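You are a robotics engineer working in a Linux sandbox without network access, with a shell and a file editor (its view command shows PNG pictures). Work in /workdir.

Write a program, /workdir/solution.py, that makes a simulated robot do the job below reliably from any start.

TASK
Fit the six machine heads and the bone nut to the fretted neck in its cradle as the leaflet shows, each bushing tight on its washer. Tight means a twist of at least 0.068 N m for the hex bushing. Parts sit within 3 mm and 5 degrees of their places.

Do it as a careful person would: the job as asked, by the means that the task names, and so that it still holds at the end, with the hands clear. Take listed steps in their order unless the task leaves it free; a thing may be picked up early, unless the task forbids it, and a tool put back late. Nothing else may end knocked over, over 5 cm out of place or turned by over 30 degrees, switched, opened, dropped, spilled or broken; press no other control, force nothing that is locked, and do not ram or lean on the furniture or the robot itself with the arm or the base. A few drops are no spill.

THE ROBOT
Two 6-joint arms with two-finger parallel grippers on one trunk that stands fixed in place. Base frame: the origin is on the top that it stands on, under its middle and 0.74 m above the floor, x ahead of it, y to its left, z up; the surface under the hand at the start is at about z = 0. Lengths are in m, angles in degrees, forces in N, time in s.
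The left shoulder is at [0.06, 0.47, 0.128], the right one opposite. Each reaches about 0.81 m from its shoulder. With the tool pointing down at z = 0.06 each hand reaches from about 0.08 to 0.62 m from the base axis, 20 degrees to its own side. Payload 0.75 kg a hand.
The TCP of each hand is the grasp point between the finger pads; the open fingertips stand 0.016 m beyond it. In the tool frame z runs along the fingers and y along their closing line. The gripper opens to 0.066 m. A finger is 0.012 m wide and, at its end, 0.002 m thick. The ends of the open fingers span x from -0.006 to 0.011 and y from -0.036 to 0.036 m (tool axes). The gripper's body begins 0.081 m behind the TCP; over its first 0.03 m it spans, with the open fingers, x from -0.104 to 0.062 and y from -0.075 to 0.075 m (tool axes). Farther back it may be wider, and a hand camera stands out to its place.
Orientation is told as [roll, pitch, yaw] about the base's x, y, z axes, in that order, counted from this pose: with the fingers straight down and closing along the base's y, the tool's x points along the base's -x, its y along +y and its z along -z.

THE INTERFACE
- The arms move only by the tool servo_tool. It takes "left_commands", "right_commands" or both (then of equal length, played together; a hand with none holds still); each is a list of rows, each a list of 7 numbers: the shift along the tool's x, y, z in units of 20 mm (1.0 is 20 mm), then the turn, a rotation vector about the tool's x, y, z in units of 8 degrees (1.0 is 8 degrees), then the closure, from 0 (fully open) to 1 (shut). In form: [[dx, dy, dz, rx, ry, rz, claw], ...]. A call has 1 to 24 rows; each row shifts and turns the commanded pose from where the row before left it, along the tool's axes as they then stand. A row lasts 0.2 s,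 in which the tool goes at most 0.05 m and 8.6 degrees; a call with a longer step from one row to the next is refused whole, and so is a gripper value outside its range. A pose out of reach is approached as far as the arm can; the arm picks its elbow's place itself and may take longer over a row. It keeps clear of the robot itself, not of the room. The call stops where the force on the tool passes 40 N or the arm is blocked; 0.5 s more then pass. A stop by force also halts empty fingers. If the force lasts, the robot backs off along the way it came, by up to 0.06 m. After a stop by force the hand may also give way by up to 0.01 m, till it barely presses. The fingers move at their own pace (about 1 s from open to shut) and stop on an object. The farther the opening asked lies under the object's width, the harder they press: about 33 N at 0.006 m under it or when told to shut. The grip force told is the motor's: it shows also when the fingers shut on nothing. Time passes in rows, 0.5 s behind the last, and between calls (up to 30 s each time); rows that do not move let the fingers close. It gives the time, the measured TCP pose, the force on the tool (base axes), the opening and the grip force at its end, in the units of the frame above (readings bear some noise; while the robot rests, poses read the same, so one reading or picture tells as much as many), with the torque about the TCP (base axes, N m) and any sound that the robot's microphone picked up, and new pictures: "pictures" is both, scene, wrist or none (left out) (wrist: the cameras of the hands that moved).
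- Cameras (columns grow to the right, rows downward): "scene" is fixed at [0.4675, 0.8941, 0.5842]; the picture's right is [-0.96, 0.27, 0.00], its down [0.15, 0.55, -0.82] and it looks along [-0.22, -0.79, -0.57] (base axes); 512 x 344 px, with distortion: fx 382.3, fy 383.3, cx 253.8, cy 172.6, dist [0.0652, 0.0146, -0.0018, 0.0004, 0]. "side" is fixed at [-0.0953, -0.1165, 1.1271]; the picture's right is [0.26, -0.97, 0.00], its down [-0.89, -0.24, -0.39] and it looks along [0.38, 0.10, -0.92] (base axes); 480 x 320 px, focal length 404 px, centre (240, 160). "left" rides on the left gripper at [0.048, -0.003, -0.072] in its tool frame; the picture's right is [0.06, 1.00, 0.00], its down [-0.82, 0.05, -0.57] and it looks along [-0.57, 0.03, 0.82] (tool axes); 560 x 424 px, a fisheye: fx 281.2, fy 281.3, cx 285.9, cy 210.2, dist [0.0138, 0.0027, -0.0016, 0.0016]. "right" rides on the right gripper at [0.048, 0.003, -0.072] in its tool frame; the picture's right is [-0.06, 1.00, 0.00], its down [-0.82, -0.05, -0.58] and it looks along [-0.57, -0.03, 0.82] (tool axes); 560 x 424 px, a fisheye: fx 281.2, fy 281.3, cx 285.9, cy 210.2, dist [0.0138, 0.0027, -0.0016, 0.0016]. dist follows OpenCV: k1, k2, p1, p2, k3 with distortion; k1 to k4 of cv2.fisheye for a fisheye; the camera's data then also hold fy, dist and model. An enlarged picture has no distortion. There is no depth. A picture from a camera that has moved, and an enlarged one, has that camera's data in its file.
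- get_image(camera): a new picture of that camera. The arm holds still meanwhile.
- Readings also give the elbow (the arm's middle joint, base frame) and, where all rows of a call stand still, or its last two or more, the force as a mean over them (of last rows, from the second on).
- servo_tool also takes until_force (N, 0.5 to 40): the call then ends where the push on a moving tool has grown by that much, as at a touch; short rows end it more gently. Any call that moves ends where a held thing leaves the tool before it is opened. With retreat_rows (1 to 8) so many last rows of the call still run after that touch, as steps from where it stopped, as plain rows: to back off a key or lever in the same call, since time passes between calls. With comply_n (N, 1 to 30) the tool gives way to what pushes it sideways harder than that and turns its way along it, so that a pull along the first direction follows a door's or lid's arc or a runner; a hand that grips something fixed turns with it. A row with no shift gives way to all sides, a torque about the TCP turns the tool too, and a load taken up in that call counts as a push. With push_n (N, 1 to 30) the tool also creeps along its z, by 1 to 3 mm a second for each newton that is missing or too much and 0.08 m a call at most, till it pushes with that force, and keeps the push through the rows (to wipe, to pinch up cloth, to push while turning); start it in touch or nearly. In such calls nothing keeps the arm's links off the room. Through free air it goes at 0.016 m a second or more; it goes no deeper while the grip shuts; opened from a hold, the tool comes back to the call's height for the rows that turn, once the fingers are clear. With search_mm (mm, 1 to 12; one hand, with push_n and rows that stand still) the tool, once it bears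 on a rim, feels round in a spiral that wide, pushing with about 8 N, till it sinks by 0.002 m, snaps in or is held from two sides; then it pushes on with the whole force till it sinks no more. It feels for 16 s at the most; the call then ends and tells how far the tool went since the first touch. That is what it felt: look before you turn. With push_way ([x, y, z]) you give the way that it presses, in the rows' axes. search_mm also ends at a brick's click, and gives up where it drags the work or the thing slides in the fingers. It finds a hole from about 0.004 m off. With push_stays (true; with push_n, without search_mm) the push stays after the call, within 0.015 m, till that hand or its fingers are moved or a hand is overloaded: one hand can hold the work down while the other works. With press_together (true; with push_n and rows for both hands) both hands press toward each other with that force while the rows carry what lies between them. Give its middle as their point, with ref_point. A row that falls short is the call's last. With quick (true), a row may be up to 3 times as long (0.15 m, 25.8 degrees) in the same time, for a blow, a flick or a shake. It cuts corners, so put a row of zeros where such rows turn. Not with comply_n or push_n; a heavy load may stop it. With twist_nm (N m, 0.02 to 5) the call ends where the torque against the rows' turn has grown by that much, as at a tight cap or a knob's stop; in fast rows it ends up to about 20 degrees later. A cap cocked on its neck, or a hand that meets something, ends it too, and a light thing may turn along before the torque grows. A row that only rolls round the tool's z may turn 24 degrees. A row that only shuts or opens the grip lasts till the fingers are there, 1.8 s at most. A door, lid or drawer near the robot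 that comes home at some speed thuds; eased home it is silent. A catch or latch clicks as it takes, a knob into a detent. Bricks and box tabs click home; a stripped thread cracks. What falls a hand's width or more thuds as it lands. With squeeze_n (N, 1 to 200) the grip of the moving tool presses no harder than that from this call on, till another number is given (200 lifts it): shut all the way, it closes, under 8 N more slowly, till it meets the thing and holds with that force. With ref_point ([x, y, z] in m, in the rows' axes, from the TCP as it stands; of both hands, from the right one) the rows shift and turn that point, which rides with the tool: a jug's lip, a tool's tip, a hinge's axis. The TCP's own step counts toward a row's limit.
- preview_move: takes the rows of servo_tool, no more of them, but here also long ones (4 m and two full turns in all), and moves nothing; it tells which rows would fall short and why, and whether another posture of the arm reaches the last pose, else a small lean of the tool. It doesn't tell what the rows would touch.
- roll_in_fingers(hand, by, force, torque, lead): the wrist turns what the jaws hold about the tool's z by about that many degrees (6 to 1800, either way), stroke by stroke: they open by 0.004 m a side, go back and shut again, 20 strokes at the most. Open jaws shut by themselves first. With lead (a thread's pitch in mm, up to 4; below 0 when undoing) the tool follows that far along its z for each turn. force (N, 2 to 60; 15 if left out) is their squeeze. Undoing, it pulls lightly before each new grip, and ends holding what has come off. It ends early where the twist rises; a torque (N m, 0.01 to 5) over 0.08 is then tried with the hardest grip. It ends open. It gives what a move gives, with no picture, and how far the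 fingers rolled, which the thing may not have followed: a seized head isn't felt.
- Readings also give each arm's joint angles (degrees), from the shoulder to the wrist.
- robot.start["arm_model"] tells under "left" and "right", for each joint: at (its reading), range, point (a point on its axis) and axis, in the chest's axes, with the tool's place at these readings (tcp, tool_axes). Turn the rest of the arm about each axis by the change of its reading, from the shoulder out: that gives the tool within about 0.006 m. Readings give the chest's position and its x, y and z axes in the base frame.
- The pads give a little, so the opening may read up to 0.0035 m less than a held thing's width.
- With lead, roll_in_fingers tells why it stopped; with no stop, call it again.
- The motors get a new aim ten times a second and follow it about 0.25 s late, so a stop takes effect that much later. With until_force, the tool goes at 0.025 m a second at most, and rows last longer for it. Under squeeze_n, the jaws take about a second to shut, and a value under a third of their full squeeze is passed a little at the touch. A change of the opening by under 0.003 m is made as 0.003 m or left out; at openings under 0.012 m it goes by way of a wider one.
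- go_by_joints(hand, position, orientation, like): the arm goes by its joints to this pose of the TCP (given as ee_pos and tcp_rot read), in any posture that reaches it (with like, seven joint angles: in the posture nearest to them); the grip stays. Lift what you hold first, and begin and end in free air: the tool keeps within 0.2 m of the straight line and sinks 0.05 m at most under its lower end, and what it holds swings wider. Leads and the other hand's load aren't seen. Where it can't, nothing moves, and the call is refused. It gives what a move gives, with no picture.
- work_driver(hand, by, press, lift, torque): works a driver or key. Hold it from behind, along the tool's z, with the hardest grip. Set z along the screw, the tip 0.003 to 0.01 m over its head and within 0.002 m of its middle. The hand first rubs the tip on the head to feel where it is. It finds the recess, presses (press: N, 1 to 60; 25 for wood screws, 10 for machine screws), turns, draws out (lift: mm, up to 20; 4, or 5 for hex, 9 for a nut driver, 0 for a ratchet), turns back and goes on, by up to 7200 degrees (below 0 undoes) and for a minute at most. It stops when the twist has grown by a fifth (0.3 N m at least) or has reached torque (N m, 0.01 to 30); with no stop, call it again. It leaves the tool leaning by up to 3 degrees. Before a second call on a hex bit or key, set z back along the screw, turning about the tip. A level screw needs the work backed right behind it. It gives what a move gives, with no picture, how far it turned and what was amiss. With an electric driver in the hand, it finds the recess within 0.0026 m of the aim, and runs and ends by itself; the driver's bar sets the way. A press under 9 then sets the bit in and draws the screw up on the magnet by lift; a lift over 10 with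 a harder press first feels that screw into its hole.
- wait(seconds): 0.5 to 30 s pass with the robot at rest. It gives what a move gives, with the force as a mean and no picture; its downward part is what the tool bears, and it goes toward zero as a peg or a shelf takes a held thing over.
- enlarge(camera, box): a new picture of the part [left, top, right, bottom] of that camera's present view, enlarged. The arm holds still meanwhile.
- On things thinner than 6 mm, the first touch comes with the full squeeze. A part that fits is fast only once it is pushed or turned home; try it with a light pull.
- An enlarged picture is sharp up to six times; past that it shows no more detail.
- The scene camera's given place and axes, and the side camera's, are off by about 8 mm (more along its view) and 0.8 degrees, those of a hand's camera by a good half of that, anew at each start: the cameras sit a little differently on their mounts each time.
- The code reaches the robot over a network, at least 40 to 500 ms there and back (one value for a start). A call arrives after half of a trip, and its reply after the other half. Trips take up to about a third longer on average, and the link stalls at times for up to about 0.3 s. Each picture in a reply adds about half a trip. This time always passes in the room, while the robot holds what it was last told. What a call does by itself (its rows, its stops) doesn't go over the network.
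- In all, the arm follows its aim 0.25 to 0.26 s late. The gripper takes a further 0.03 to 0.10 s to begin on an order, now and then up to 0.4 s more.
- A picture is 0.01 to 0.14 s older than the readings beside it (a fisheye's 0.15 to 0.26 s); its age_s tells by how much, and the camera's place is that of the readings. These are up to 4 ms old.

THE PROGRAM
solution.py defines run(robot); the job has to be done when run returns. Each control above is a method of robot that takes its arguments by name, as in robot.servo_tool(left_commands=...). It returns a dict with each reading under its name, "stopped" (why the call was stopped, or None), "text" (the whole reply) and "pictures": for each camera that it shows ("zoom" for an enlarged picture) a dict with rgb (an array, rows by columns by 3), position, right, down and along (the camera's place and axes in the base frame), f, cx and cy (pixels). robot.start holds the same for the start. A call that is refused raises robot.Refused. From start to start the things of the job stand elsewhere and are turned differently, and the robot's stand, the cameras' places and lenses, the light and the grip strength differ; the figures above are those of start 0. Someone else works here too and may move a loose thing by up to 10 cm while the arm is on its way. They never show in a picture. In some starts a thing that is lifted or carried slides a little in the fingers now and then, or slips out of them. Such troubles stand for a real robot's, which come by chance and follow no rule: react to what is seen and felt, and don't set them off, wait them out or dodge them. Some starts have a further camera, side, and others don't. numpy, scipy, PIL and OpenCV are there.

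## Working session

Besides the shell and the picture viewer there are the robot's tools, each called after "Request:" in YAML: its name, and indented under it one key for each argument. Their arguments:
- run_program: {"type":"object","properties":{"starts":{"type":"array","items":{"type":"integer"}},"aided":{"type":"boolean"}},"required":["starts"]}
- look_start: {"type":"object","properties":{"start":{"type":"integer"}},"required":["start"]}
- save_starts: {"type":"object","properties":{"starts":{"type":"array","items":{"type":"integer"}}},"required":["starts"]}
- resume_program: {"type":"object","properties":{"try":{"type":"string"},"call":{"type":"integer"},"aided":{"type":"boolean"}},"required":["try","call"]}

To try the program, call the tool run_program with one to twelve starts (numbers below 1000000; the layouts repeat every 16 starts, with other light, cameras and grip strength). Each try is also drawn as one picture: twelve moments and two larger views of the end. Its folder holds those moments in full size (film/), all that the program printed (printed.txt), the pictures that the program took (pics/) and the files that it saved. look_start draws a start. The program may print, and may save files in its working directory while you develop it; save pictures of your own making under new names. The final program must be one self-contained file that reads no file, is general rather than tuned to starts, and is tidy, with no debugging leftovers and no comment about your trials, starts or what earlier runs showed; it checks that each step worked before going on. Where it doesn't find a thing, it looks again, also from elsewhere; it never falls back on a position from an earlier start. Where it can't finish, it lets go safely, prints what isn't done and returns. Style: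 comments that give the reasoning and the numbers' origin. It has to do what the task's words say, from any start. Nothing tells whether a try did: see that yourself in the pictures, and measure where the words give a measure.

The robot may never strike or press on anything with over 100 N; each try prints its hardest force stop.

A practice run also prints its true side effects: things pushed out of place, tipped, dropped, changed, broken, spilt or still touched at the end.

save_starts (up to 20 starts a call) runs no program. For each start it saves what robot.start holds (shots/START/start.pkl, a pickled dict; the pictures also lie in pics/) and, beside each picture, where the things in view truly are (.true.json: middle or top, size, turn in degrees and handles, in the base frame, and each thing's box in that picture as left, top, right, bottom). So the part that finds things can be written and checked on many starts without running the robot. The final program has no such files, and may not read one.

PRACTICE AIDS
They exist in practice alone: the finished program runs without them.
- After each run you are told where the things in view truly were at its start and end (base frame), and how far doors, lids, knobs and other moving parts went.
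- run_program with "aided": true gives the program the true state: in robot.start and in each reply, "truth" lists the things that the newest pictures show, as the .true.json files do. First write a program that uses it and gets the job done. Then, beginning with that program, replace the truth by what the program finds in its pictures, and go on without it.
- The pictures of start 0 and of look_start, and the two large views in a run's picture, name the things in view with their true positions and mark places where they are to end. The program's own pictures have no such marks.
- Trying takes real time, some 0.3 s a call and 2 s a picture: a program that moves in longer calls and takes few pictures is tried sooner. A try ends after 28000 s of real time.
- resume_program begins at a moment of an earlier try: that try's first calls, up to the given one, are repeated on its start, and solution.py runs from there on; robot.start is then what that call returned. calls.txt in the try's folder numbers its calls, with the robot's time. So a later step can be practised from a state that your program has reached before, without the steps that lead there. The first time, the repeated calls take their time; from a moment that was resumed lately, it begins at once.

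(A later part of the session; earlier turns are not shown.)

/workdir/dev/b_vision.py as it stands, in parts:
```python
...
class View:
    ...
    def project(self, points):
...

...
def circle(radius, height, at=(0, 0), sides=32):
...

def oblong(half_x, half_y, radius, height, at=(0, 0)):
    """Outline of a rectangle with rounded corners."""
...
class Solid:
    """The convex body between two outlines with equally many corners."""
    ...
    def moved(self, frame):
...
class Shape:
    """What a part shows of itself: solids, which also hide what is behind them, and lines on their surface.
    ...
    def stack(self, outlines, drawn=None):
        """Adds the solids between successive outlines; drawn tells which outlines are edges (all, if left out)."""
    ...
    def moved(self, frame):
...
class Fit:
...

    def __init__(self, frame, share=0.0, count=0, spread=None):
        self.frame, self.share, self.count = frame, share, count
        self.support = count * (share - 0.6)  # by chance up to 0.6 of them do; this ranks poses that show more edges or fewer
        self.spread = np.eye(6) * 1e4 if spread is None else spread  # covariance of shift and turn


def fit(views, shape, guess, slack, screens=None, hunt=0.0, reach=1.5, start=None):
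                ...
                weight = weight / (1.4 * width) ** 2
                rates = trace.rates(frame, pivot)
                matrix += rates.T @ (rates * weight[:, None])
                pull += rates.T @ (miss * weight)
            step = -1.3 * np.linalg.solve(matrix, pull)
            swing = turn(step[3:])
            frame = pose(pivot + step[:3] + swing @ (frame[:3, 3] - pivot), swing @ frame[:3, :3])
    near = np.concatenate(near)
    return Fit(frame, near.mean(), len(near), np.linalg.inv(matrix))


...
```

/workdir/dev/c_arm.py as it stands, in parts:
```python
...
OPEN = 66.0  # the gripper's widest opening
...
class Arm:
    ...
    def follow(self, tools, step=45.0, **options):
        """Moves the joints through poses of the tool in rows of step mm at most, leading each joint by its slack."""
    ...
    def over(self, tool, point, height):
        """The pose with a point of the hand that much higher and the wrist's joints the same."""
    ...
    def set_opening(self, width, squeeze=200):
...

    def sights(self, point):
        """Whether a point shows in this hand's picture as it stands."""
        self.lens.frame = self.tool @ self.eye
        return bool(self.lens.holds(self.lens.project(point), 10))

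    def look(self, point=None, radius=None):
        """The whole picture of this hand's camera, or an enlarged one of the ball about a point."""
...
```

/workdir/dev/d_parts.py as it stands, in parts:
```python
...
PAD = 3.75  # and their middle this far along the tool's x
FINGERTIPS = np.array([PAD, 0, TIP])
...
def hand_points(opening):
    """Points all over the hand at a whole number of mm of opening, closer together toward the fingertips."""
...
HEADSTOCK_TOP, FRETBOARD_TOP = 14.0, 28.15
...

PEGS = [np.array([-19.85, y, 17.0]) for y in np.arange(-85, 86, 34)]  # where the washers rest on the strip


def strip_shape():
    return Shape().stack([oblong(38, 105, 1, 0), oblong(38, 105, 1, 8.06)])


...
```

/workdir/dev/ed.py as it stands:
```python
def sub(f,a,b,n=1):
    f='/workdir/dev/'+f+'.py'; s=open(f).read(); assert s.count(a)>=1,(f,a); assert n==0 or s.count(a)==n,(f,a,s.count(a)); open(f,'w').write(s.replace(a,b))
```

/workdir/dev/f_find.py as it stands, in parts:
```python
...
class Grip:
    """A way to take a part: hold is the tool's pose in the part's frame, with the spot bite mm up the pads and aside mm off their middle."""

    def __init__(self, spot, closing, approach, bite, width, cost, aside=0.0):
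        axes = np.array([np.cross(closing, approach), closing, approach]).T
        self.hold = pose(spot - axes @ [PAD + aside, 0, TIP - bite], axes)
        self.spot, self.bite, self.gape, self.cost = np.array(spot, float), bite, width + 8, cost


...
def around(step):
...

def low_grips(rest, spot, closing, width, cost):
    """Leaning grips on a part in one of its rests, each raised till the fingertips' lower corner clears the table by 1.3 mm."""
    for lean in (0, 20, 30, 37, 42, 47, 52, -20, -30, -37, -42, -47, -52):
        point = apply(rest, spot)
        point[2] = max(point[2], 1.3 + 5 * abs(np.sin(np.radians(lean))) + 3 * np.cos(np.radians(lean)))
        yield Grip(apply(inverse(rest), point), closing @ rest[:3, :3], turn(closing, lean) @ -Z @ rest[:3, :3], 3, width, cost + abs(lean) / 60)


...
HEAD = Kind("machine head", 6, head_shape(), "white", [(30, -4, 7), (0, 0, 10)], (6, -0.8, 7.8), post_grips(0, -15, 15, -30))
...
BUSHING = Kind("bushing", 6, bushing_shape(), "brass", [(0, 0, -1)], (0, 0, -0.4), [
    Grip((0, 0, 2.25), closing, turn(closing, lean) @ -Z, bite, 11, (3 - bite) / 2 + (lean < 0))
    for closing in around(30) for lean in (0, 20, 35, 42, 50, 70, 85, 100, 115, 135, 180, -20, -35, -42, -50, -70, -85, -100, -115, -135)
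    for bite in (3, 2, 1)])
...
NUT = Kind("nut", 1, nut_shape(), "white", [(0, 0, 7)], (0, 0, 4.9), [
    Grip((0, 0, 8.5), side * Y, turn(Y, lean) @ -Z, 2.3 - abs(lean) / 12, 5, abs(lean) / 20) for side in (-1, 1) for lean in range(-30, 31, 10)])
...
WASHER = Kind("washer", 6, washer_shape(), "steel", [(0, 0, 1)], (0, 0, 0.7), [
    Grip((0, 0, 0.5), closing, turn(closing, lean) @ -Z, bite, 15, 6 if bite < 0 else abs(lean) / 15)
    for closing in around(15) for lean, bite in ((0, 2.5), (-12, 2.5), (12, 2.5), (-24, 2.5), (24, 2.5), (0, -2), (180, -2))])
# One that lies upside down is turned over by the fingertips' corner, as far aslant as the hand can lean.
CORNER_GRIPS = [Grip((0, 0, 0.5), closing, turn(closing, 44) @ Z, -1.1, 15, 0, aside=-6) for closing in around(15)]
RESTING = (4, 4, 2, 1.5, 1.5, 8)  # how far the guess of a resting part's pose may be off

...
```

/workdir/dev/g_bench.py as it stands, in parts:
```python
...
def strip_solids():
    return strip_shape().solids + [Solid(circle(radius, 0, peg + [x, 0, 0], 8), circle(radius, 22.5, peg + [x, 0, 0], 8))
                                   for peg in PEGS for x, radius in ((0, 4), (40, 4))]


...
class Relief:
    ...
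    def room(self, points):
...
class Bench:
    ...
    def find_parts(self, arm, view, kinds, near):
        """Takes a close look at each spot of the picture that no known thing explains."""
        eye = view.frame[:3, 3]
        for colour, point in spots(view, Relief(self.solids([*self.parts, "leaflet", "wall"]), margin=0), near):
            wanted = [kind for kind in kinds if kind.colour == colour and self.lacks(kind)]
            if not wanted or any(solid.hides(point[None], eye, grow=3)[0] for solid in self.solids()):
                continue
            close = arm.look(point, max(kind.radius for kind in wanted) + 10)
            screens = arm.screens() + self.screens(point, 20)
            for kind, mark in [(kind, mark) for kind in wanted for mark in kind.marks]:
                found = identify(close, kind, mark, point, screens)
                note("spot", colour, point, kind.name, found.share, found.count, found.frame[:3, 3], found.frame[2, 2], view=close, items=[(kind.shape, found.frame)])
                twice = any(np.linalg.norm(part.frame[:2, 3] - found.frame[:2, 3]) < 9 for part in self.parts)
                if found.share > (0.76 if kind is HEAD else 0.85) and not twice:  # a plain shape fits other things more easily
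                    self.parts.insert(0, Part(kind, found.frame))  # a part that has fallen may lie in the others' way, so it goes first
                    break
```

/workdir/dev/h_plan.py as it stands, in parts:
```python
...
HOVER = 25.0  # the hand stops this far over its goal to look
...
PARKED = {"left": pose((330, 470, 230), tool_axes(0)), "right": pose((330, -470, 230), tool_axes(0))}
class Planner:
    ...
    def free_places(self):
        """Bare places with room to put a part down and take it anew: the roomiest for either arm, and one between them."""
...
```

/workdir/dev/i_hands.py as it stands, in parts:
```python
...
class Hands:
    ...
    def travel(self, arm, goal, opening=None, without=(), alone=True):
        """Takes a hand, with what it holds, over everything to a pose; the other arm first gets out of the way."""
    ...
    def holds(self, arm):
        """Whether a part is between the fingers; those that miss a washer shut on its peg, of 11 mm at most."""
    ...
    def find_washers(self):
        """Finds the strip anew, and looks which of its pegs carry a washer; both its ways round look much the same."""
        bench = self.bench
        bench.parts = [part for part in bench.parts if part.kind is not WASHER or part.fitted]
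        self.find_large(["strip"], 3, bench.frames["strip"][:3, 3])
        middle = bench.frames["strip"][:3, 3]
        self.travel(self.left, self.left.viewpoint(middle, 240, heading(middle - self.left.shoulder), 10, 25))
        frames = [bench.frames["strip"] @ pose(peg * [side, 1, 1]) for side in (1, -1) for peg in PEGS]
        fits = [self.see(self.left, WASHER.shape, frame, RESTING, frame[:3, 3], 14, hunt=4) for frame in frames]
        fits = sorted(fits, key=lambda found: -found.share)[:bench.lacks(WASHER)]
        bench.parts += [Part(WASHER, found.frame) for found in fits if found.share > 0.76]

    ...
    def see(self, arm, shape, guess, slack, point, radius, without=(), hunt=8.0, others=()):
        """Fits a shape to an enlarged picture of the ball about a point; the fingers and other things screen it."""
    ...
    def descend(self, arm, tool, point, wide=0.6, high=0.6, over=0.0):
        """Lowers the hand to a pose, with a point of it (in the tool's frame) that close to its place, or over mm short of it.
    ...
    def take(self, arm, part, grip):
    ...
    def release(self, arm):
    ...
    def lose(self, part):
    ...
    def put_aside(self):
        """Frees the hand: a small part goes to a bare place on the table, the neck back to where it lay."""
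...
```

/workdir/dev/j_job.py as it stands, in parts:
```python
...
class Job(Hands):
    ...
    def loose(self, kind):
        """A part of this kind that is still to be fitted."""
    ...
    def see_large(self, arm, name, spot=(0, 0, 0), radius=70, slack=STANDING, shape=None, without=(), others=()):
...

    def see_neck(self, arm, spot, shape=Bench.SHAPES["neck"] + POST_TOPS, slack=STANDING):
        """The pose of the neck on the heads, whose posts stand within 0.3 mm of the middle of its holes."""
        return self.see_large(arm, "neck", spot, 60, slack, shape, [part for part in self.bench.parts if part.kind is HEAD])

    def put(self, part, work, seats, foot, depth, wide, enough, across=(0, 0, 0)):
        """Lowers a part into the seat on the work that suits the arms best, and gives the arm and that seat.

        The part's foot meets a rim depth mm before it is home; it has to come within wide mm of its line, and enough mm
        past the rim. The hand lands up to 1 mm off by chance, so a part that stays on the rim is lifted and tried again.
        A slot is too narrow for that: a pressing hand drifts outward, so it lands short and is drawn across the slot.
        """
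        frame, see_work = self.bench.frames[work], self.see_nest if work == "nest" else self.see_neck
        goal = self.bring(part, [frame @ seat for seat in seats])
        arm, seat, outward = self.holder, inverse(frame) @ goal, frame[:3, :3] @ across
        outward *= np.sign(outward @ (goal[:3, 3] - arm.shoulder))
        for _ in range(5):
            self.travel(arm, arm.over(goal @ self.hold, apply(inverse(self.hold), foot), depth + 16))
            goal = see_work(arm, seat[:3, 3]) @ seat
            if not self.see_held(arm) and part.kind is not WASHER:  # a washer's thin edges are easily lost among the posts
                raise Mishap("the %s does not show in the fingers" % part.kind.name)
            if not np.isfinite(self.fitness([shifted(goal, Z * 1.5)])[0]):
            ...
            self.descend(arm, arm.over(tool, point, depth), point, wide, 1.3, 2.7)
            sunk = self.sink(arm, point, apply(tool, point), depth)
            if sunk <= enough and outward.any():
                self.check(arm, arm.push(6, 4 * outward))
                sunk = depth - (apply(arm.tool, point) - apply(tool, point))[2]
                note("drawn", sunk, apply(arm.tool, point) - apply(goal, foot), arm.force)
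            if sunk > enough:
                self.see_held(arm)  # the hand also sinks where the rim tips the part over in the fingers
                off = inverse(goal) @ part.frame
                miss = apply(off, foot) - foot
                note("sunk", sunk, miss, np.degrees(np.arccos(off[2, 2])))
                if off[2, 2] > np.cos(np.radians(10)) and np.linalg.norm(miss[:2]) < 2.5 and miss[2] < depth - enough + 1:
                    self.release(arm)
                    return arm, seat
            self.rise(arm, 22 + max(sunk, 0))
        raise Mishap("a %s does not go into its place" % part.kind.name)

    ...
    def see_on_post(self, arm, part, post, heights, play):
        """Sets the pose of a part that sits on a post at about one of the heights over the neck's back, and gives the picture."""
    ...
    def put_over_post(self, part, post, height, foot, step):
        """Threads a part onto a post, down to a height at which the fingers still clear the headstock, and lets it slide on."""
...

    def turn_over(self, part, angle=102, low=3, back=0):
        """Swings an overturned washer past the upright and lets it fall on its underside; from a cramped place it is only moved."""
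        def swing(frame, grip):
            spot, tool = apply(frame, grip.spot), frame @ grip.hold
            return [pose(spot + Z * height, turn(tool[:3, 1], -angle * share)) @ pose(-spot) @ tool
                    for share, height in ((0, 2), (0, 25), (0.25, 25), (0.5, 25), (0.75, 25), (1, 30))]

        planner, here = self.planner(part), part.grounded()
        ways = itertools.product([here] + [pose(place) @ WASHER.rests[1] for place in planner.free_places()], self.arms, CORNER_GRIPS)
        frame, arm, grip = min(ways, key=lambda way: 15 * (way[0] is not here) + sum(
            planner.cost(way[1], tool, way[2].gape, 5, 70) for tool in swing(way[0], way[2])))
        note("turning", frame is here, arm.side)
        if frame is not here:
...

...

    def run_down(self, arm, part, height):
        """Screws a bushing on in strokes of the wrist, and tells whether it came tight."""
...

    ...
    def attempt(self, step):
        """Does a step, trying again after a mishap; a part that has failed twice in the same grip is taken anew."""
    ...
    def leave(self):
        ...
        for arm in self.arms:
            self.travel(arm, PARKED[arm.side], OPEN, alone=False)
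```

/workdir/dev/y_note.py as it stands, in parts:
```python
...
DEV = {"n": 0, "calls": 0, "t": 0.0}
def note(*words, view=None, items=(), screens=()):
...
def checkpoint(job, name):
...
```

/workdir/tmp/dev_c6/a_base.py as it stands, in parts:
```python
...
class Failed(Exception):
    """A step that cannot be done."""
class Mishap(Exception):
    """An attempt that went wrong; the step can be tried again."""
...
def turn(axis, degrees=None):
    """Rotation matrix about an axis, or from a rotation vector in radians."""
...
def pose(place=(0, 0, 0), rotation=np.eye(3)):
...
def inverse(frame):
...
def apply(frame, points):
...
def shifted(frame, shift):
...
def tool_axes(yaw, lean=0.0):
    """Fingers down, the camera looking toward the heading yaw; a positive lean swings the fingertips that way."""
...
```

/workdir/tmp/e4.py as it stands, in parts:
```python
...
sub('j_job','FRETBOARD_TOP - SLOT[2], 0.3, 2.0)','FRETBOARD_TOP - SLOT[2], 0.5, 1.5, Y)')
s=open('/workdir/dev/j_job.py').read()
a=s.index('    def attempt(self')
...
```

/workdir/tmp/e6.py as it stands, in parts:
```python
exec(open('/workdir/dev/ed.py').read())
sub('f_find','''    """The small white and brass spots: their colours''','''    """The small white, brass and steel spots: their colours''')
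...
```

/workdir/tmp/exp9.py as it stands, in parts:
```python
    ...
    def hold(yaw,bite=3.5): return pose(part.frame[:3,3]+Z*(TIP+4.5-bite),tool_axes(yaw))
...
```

View /workdir/tmp/a.png

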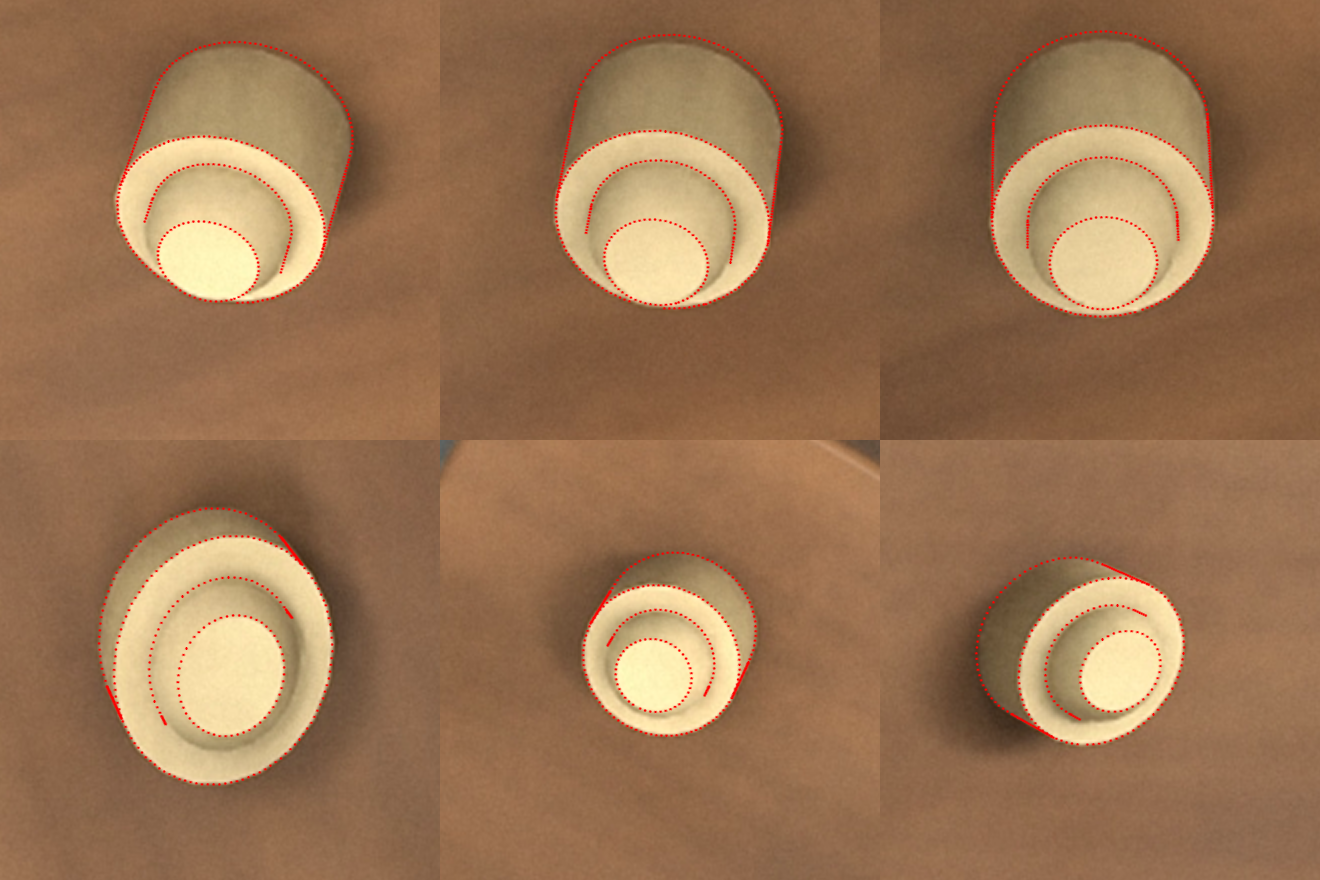

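```bash
cd /workdir; cp -r dev tmp/dev_ctx10; python3 - <<'EOF'
exec(open('dev/ed.py').read())
import re
# shapes
sub('d_parts','''def strip_shape():
    return Shape().stack([oblong(38, 105, 1, 0), oblong(38, 105, 1, 8.06)])
''','''ALL_PEGS = [peg * [side, 1, 1] for side in (1, -1) for peg in PEGS]  # the second row is bare
PEG_TOP = 3.7  # over its shoulder


def strip_shape(pegs=()):
    peg = Shape().stack([circle(5.5, -9), circle(5.5, 0)]).stack([circle(3.72, 0), circle(3.72, 2), circle(2.64, PEG_TOP)], drawn=[0, 2])
    return sum((peg.moved(pose(place)) for place in pegs), Shape().stack([oblong(38, 105, 1, 0), oblong(38, 105, 1, 8.06)]))
''')
sub('d_parts','''# where the washers rest on the strip


ALL''','''# where the washers rest on the strip
ALL''')
sub('g_bench','''    return strip_shape().solids + [Solid(circle(radius, 0, peg + [x, 0, 0], 8), circle(radius, 22.5, peg + [x, 0, 0], 8))
                                   for peg in PEGS for x, radius in ((0, 4), (40, 4))]
''','''    return strip_shape().solids + [Solid(circle(4, 0, peg, 8), circle(4, 22.5, peg, 8)) for peg in ALL_PEGS]
''')
sub('f_find','''with the spot bite mm up the pads and aside mm off their middle."""''','''with the spot bite mm up the middle of the pads."""''')
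sub('f_find','''width, cost, aside=0.0):''','''width, cost):''')
sub('f_find','''[PAD + aside, 0''','''[PAD, 0''')
sub('f_find','''# One that lies upside down is turned over by the fingertips' corner, as far aslant as the hand can lean.
CORNER_GRIPS = [Grip((0, 0, 0.5), closing, turn(closing, 44) @ Z, -1.1, 15, 0, aside=-6) for closing in around(15)]
''','''# One that lies upside down on a peg is taken aslant to be turned over; at 49 degrees the gripper's motor nears the table.
ASLANT = [Grip((0, 0, 1), closing, turn(closing, lean) @ Z, 2.5, 15, (49 - lean) / 5) for closing in around(15) for lean in (48, 45, 42)]
UPSIDE_DOWN = pose(Z * 1.5, turn(X, 180))
''')
sub('g_bench','''(0.76 if kind is HEAD else 0.85) and not twice:''','''(0.85 if kind in (BUSHING, NUT) else 0.76) and not twice:''')
sub('i_hands','''        frames = [bench.frames["strip"] @ pose(peg * [side, 1, 1]) for side in (1, -1) for peg in PEGS]
        fits = [self.see(self.left, WASHER.shape, frame, RESTING, frame[:3, 3], 14, hunt=4) for frame in frames]
''','''        frames = [bench.frames["strip"] @ pose(peg) for peg in ALL_PEGS]
        fits = [self.see(self.left, WASHER.shape, frame, RESTING, frame[:3, 3], 14, hunt=4, others=[frame @ UPSIDE_DOWN]) for frame in frames]
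''')
s=open('dev/j_job.py').read()
a=s.index('    def turn_over('); b=s.index('    def run_down(')
s=s[:a]+'''    def put_on_peg(self, part):
        """Puts an overturned washer on a bare peg, unless it is on one."""
        strip = self.bench.frames["strip"]
        pegs = sorted(ALL_PEGS, key=lambda peg: np.linalg.norm(apply(strip, peg) - self.left.shoulder))
        taken = [[other for other in self.bench.parts if np.linalg.norm((other.frame[:3, 3] - apply(strip, peg))[:2]) < 12] for peg in pegs]
        if self.held or [part] not in taken or part.frame[2, 3] < 14:
            bare = [peg for peg, parts in zip(pegs, taken) if parts in ([], [part])]
            seats = [pose(peg, turn(Z, yaw)) @ UPSIDE_DOWN for peg in bare[:2] for yaw in range(0, 360, 45)]
            part.frame = strip @ self.put(part, "strip", seats, (0, 0, 1.5), PEG_TOP, 0.6, 1.0)[1]

    def turn_over(self, part):
        """Takes an overturned washer aslant, for which only a peg leaves room.

        The hand then leans the other way, till the washer is 19 degrees past the upright, and lets it tip onto the table.
        """
        arm = self.left
        if not (self.held and self.grip in ASLANT):
            self.put_on_peg(part)
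            planner = self.planner(part)
            costs = [planner.cost(arm, part.frame @ grip.hold, grip.gape) + grip.cost for grip in ASLANT]
            if not np.isfinite(min(costs)):
                raise Mishap("there is no room to turn a washer over")
            self.take(arm, part, ASLANT[np.argmin(costs)])
        planner, lean = self.planner(), 109 - np.degrees(np.arccos(self.grip.hold[2, 2]))
        points = np.vstack([hand_points(self.grip.gape), apply(inverse(self.hold), WASHER.hull)])
        tools = [pose(place, tool_axes(yaw, lean)) @ pose(-FINGERTIPS) for place in planner.free_places()[:2] for yaw in range(0, 360, 15)]
        tools = [shifted(tool, Z * (1 - apply(tool, points)[:, 2].min())) for tool in tools]
        costs = [planner.cost(arm, tool, self.grip.gape, lean=70) for tool in tools]
        if not np.isfinite(min(costs)):
            raise Mishap("there is no room to turn a washer over")
        self.travel(arm, arm.over(tools[np.argmin(costs)], FINGERTIPS, HOVER))
        self.descend(arm, tools[np.argmin(costs)], FINGERTIPS, 2, 0.8)
        note("TURNED", np.degrees(np.arccos(part.frame[2, 2])), apply(part.frame, WASHER.hull)[:, 2].min(), part.frame[:3, 3])
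        self.release(arm)
        self.lose(part)

    def upright_washer(self):
        """A loose washer with its chamfers up; one that has fallen may lie upside down."""
        for _ in range(5):
            part = self.loose(WASHER)
            if (self.origin if self.held else part.frame)[2, 2] > 0:
                return part
            self.turn_over(part)
        raise Mishap("a washer keeps falling upside down")

    def fit_washer(self, post):
        part = self.upright_washer()
        self.see_on_post(self.put_over_post(part, post, HEADSTOCK_TOP + 4.5, 0, 30), part, post, [HEADSTOCK_TOP], 1.0)
        part.fitted = True

'''+s[b:]
open('dev/j_job.py','w').write(s)
sub('j_job','''    def see_neck(self, arm, spot, shape''','''    def see_strip(self, arm, spot):
        return self.see_large(arm, "strip", spot, 45, shape=strip_shape(ALL_PEGS))

    def see_neck(self, arm, spot, shape''')
sub('j_job','''self.see_nest if work == "nest" else self.see_neck
''','''{"nest": self.see_nest, "neck": self.see_neck, "strip": self.see_strip}[work]
''')
sub('j_job','''                off = inverse(goal) @ part.frame
                miss = apply(off, foot) - foot
''','''                off, miss = inverse(goal) @ part.frame, apply(part.frame, foot) - apply(goal, foot)
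''')
sub('j_job','''            self.travel(arm, PARKED[arm.side], OPEN, alone=False)
''','''            self.travel(arm, PARKED[arm.side], OPEN, alone=False)

    def let_go(self):
        """Where a held part cannot be taken to a bare place, it is lowered till it meets what lies under it."""
        if self.held:
            arm, height = self.holder, apply(self.held.frame, self.held.kind.hull)[:, 2].min()
            arm.follow([shifted(arm.tool, -Z * height)], step=10, until_force=10)
            arm.set_opening(self.grip.gape)
            arm.follow([shifted(arm.tool, Z * HOVER)])
''')
# unused members
sub('c_arm','''    def sights(self, point):
        """Whether a point shows in this hand's picture as it stands."""
        self.lens.frame = self.tool @ self.eye
        return bool(self.lens.holds(self.lens.project(point), 10))

''','')
sub('b_vision','''count=0, spread=None):''','''count=0):''')
sub('b_vision','''        self.spread = np.eye(6) * 1e4 if spread is None else spread  # covariance of shift and turn
''','')
sub('b_vision',''', len(near), np.linalg.inv(matrix))''',''', len(near))''')
EOF
cat > dev/z_run.py <<'EOF'


def run(robot):
    job = Job(robot)
    steps = job.steps()
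    for k, (_, step) in enumerate(steps):
        try:
            job.attempt(step)
        except Exception as reason:  # whatever stops the work, the hands still have to let go of it
            print("Not done: %s. Reason: %s." % (", ".join(name for name, _ in steps[k:]), reason))
            break
    else:
        print("The machine heads, washers, bushings and the nut are fitted.")
    try:
        job.attempt(job.leave)
    except Failed as reason:
        print("The hands are not parked: %s." % reason)
        job.let_go()
EOF
cat > tmp/exp.py <<'EOF'

OFF_PEG = [Grip((0, 0, 0.5), closing, turn(closing, 42) @ -Z, 2.5, 15, 0) for closing in around(15)]


def flip(job):
    part = job.loose(WASHER)
    if job.held:
        return job.put_aside()
    planner, arm = job.planner(part), job.left
    cost, grip = min(((planner.cost(arm, part.frame @ g.hold, g.gape), g) for g in OFF_PEG), key=lambda p: p[0])
    job.take(arm, part, grip)
    planner = job.planner()
    points = np.vstack([hand_points(23), apply(inverse(job.hold), WASHER.hull)])
    tools = [pose(place, tool_axes(yaw, 58)) @ pose(-FINGERTIPS) for place in planner.free_places()[:2] for yaw in range(0, 360, 15)]
    tools = [shifted(tool, Z * (1 - apply(tool, points)[:, 2].min())) for tool in tools]
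    tool = min(tools, key=lambda t: planner.cost(arm, t, 23, lean=80))
    job.travel(arm, arm.over(tool, FINGERTIPS, HOVER))
    job.descend(arm, tool, FINGERTIPS, 2, 0.8)
    job.release(arm)
    job.lose(part)


def back_on_peg(job):
    part = job.upright_washer()
    note("UPRIGHT", part.frame[:3, 3])
    strip = job.bench.frames["strip"]
    bare = [peg for peg in PEGS if all(o is part or np.linalg.norm((o.frame[:3, 3] - apply(strip, peg))[:2]) > 12 for o in job.bench.parts)]
    seats = [pose(peg, turn(Z, yaw)) for peg in bare[:1] for yaw in range(0, 360, 45)]
    part.frame = strip @ job.put(part, "strip", seats, (0, 0, 0), PEG_TOP, 0.6, 1.0)[1]
    note("BACK ON PEG")


class Timed(Counted):
    def __getattr__(self, name):
        if DEV["t"] > 900:
            raise Failed("time")
        return super().__getattr__(name)


def run(robot):
    job = Job(Timed(robot))
    DEV["arms"] = job.arms
    try:
        job.attempt(job.survey)
        checkpoint(job, "0")
        for _ in range(3):
            job.attempt(lambda: flip(job))
            job.attempt(lambda: back_on_peg(job))
    except Failed as reason:
        note("FAILED", reason)
EOF
./mk.sh tmp/exp.py; python3 tmp/undefined.py; grep -n "def offline" -A25 dev/dbg.py
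```

```text
unused local steps in oblong
unused local here in rates
unused local stage in fit
unused local outline in finger_solids
unused local xs in outline
unused local ys in outline
unused local side in fretboard_shape
unused local d in fretboard_shape
unused local x in nut_shape
unused local d in nut_shape
unused local own in unpack
unused local nest in misses
unused local offsets in misses
unused local eyes in misses
unused local frame in find_large
unused local tried in move
unused local unfit in move
unused local relief in free_looks
unused local swing in lookouts
unused local spot in swung
unused local planner in fitness
unused local sound in fitness
unused local lean in turn_over
unused local points in turn_over
unused local cost in flip
unused local points in flip
unused {'time', 'low_grips', 'run', 'restore', 'dev_run', 'STEEL'}
unused members {'let_go'}
unknown members {'SHAPES', 'SOLIDS', '__dict__'}
64:def offline(run,name,call=None,rrun=None):
65-    class Fake: pass
66-    r=Fake(); R=[x for x in replies(rrun or run) if 'left_ee_pos' in x[3] and (call is None or x[0]<=call)]; r.start=R[-1][3]
67-    global note
68-    note=lambda *a,**k: print(*a)
69-    return restore(r,open(glob.glob('/workdir/runs/'+run)[0]+'/cp_%s.pkl'%name,'rb').read())
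```

Request:
run_program:
  starts: [97,106,111,103]

```text
start 97: the program ran to its end; ended at 483 s after 298 calls; force stops 0; side effects: tn washer5 is still touched; picture: runs/035_start97/film.png
truly, at the start (base frame, m): fretted maple neck middle [0.403, -0.222, 0.014], turned -90.0 degrees; slotted bone nut middle [0.125, 0.094, 0.005], turned -167.0 degrees; machine head middle [0.142, 0.223, 0.02], turned 67.0 degrees; dished washer middle [0.457, 0.355, 0.018], turned -90.0 degrees; machine head middle [0.489, 0.092, 0.02], turned 51.0 degrees; dished washer middle [0.457, 0.321, 0.018], turned -90.0 degrees; machine head middle [0.363, 0.271, 0.02], turned 170.0 degrees; dished washer middle [0.457, 0.287, 0.018], turned -90.0 degrees; machine head middle [0.588, 0.198, 0.02], turned 140.0 degrees; dished washer middle [0.457, 0.253, 0.018], turned -90.0 degrees; machine head middle [0.222, 0.335, 0.02], turned -15.0 degrees; dished washer middle [0.457, 0.219, 0.018], turned -90.0 degrees; machine head middle [0.59, 0.334, 0.02], turned -104.0 degrees; dished washer middle [0.457, 0.185, 0.018], turned -90.0 degrees; hex bushing middle [0.369, 0.421, 0.005], turned -93.0 degrees; hex bushing middle [0.338, 0.36, 0.005], turned 23.0 degrees
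truly, at the end (base frame, m): fretted maple neck middle [0.403, -0.222, 0.014], turned -90.0 degrees; slotted bone nut middle [0.125, 0.094, 0.005], turned -167.0 degrees; machine head middle [0.142, 0.223, 0.02], turned 67.0 degrees; dished washer middle [0.454, 0.354, 0.018], turned -89.0 degrees; machine head middle [0.489, 0.092, 0.02], turned 51.0 degrees; dished washer middle [0.455, 0.32, 0.018], turned -89.0 degrees; machine head middle [0.363, 0.271, 0.02], turned 170.0 degrees; dished washer middle [0.455, 0.286, 0.018], turned -89.0 degrees; machine head middle [0.588, 0.198, 0.02], turned 140.0 degrees; dished washer middle [0.456, 0.252, 0.018], turned -89.0 degrees; machine head middle [0.222, 0.335, 0.02], turned -15.0 degrees; dished washer middle [0.457, 0.218, 0.018], turned -89.0 degrees; machine head middle [0.59, 0.334, 0.02], turned -104.0 degrees; dished washer middle [0.496, 0.355, 0.059], turned -127.0 degrees; hex bushing middle [0.369, 0.421, 0.005], turned -93.0 degrees; hex bushing middle [0.338, 0.36, 0.005], turned 23.0 degrees

start 106: the program crashed; ended at 316 s after 147 calls; force stops 0; side effects: tn washer5 is still touched; picture: runs/035_start106/film.png
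truly, at the start (base frame, m): fretted maple neck middle [0.413, -0.172, 0.014], turned -90.0 degrees; slotted bone nut middle [0.481, 0.099, 0.005], turned 9.0 degrees; machine head middle [0.382, 0.274, 0.02], turned -161.0 degrees; dished washer middle [0.453, 0.392, 0.018], turned -96.0 degrees; machine head middle [0.385, 0.387, 0.02], turned -175.0 degrees; dished washer middle [0.45, 0.358, 0.018], turned -96.0 degrees; machine head middle [0.289, 0.353, 0.02], turned 115.0 degrees; dished washer middle [0.446, 0.325, 0.018], turned -96.0 degrees; machine head middle [0.314, 0.414, 0.02], turned 88.0 degrees; dished washer middle [0.443, 0.291, 0.018], turned -96.0 degrees; machine head middle [0.59, 0.473, 0.02], turned -166.0 degrees; dished washer middle [0.439, 0.257, 0.018], turned -96.0 degrees; machine head middle [0.673, 0.245, 0.02], turned 29.0 degrees; dished washer middle [0.436, 0.223, 0.018], turned -96.0 degrees; hex bushing middle [0.482, 0.473, 0.005], turned -19.0 degrees; hex bushing middle [0.342, 0.327, 0.005], turned 151.0 degrees
truly, at the end (base frame, m): fretted maple neck middle [0.413, -0.172, 0.014], turned -90.0 degrees; slotted bone nut middle [0.481, 0.099, 0.005], turned 9.0 degrees; machine head middle [0.382, 0.274, 0.02], turned -161.0 degrees; dished washer middle [0.453, 0.392, 0.018], turned -96.0 degrees; machine head middle [0.385, 0.387, 0.02], turned -175.0 degrees; dished washer middle [0.449, 0.359, 0.018], turned -96.0 degrees; machine head middle [0.289, 0.353, 0.02], turned 115.0 degrees; machine head middle [0.314, 0.414, 0.02], turned 88.0 degrees; machine head middle [0.59, 0.473, 0.02], turned -166.0 degrees; dished washer middle [0.439, 0.257, 0.018], turned -96.0 degrees; machine head middle [0.673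, 0.245, 0.02], turned 29.0 degrees; dished washer middle [0.257, 0.262, 0.026], turned 174.0 degrees; hex bushing middle [0.482, 0.473, 0.005], turned -19.0 degrees; hex bushing middle [0.342, 0.327, 0.005], turned 151.0 degrees; hex bushing middle [0.334, 0.294, 0.005], turned 29.0 degrees; hex bushing middle [0.499, 0.039, 0.005], turned 154.0 degrees
k (most recent call last):
  File "<frozen runpy>", line 203, in _run_module_as_main
  File "<frozen runpy>", line 88, in _run_code
  File "solution.py", line 2111, in run
    job.attempt(lambda: back_on_peg(job))
    ~~~~~~~~~~~^^^^^^^^^^^^^^^^^^^^^^^^^^
  File "solution.py", line 1940, in attempt
    return step()
  File "solution.py", line 2111, in <lambda>
    job.attempt(lambda: back_on_peg(job))
                        ~~~~~~~~~~~^^^^^
  File "solution.py", line 2087, in back_on_peg
    part = job.upright_washer()
  File "solution.py", line 1859, in upright_washer
    self.turn_over(part)
    ~~~~~~~~~~~~~~^^^^^^
  File "solution.py", line 1834, in turn_over
    self.put_on_peg(part)
    ~~~~~~~~~~~~~~~^^^^^^
  File "solution.py", line 1825, in put_on_peg
    part.frame = strip @ self.put(part, "strip", seats, (0, 0, 1.5), PEG_TOP, 0.6, 1.0)[1]
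                         ~~~~~~~~^^^^^^^^^^^^^^^^^^^^^^^^^^^^^^^^^^^^^^^^^^^^^^^^^^^^^^
  File "solution.py", line 1651, in put
    goal = self.bring(part, [frame @ seat for seat in seats])
  File "solution.py", line 1577, in bring
    self.take(arm, part, grip)
    ~~~~~~~~~^^^^^^^^^^^^^^^^^
  File "solution.py", line 1524, in take
    self.see_held(arm)
    ~~~~~~~~~~~~~^^^^^
  File "solution.py", line 1454, in see_held
    seen = self.see_part(arm, self.held, (2, 2, 2, 6, 6, 6), 5, others)
  File "solution.py", line 1440, in see_part
    found = self.see(arm, part.kind.shape, part.frame, slack, apply(part.frame, middle), radius, [part], hunt, others)
  File "solution.py", line 1432, in see
    found = best_fit(view, shape, guess, slack, screens, hunt, others)
  File "solution.py", line 421, in best_fit
    fits += [fit([view], shape, frame, slack, [screens], hunt=hunt) for frame in (guess, *others)]
             ~~~^^^^^^^^^^^^^^^^^^^^^^^^^^^^^^^^^^^^^^^^^^^^^^^^^^^
  File "solution.py", line 390, in fit
    traces = [Trace(view, shape, frame, screen) for view, screen in zip(views, screens)]
              ~~~~~^^^^^^^^^^^^^^^^^^^^^^^^^^^^
  File "solution.py", line 299, in __init__
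    points, along = shape.edges(local_eye, spacing / self.scale)
                    ~~~~~~~~~~~^^^^^^^^^^^^^^^^^^^^^^^^^^^^^^^^^
  File "solution.py", line 277, in edges
    marks = np.arange(step / 2, ends[-1], step)
                                ~~~~^^^^
IndexError: index -1 is out of bounds for axis 0 with size 0

start 111: the program ran to its end; ended at 542 s after 300 calls; force stops 0; side effects: tn washer5 is still touched; picture: runs/035_start111/film.png
truly, at the start (base frame, m): fretted maple neck middle [0.358, -0.188, 0.014], turned -90.0 degrees; slotted bone nut middle [0.588, 0.231, 0.005], turned 21.0 degrees; machine head middle [0.298, 0.408, 0.02], turned 32.0 degrees; dished washer middle [0.407, 0.405, 0.018], turned -90.0 degrees; machine head middle [0.199, 0.242, 0.02], turned 156.0 degrees; dished washer middle [0.407, 0.371, 0.018], turned -90.0 degrees; machine head middle [0.342, 0.47, 0.02], turned 86.0 degrees; dished washer middle [0.407, 0.337, 0.018], turned -90.0 degrees; machine head middle [0.298, 0.331, 0.02], turned 160.0 degrees; dished washer middle [0.407, 0.303, 0.018], turned -90.0 degrees; machine head middle [0.581, 0.292, 0.02], turned 132.0 degrees; dished washer middle [0.407, 0.269, 0.018], turned -90.0 degrees; machine head middle [0.136, 0.356, 0.02], turned -127.0 degrees; hex bushing middle [0.602, 0.372, 0.005], turned -13.0 degrees; hex bushing middle [0.152, 0.122, 0.005], turned 141.0 degrees; hex bushing middle [0.633, 0.364, 0.005], turned 175.0 degrees
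truly, at the end (base frame, m): fretted maple neck middle [0.358, -0.188, 0.014], turned -90.0 degrees; slotted bone nut middle [0.588, 0.231, 0.005], turned 21.0 degrees; machine head middle [0.298, 0.408, 0.02], turned 32.0 degrees; dished washer middle [0.408, 0.405, 0.018], turned -90.0 degrees; machine head middle [0.199, 0.242, 0.02], turned 156.0 degrees; dished washer middle [0.408, 0.371, 0.018], turned -90.0 degrees; machine head middle [0.342, 0.47, 0.02], turned 86.0 degrees; dished washer middle [0.407, 0.337, 0.018], turned -90.0 degrees; machine head middle [0.298, 0.331, 0.02], turned 160.0 degrees; dished washer middle [0.407, 0.304, 0.018], turned -91.0 degrees; machine head middle [0.581, 0.292, 0.02], turned 132.0 degrees; dished washer middle [0.408, 0.269, 0.018], turned -90.0 degrees; machine head middle [0.136, 0.356, 0.02], turned -127.0 degrees; dished washer middle [0.448, 0.406, 0.062], turned -111.0 degrees; hex bushing middle [0.602, 0.372, 0.005], turned -13.0 degrees; hex bushing middle [0.152, 0.122, 0.005], turned 141.0 degrees

start 103: the program ran to its end; ended at 546 s after 275 calls; force stops 0; side effects: tn washer5 is still touched; picture: runs/035_start103/film.png
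truly, at the start (base frame, m): fretted maple neck middle [0.432, -0.206, 0.014], turned -90.0 degrees; slotted bone nut middle [0.544, 0.131, 0.005], turned 18.0 degrees; machine head middle [0.209, 0.386, 0.02], turned 180.0 degrees; dished washer middle [0.457, 0.355, 0.018], turned -90.0 degrees; machine head middle [0.541, 0.432, 0.02], turned 57.0 degrees; dished washer middle [0.457, 0.321, 0.018], turned -90.0 degrees; machine head middle [0.424, 0.444, 0.02], turned -100.0 degrees; dished washer middle [0.457, 0.287, 0.018], turned -90.0 degrees; machine head middle [0.351, 0.283, 0.02], turned -50.0 degrees; dished washer middle [0.457, 0.253, 0.018], turned -90.0 degrees; machine head middle [0.158, 0.246, 0.02], turned 17.0 degrees; dished washer middle [0.457, 0.219, 0.018], turned -90.0 degrees; machine head middle [0.33, 0.214, 0.02], turned -125.0 degrees; dished washer middle [0.457, 0.185, 0.018], turned -90.0 degrees; hex bushing middle [0.584, 0.289, 0.005], turned 32.0 degrees; hex bushing middle [0.105, 0.31, 0.005], turned -111.0 degrees
truly, at the end (base frame, m): fretted maple neck middle [0.432, -0.206, 0.014], turned -90.0 degrees; slotted bone nut middle [0.544, 0.131, 0.005], turned 18.0 degrees; machine head middle [0.209, 0.386, 0.02], turned 180.0 degrees; dished washer middle [0.457, 0.356, 0.018], turned -91.0 degrees; machine head middle [0.541, 0.432, 0.02], turned 57.0 degrees; dished washer middle [0.456, 0.322, 0.018], turned -91.0 degrees; machine head middle [0.424, 0.444, 0.02], turned -100.0 degrees; dished washer middle [0.456, 0.288, 0.018], turned -91.0 degrees; machine head middle [0.351, 0.283, 0.02], turned -50.0 degrees; dished washer middle [0.456, 0.254, 0.018], turned -91.0 degrees; machine head middle [0.157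, 0.245, 0.02], turned 16.0 degrees; dished washer middle [0.456, 0.22, 0.018], turned -91.0 degrees; machine head middle [0.33, 0.214, 0.02], turned -125.0 degrees; dished washer middle [0.495, 0.349, 0.062], turned 128.0 degrees; hex bushing middle [0.584, 0.289, 0.005], turned 32.0 degrees; hex bushing middle [0.105, 0.31, 0.005], turned -111.0 degrees
```

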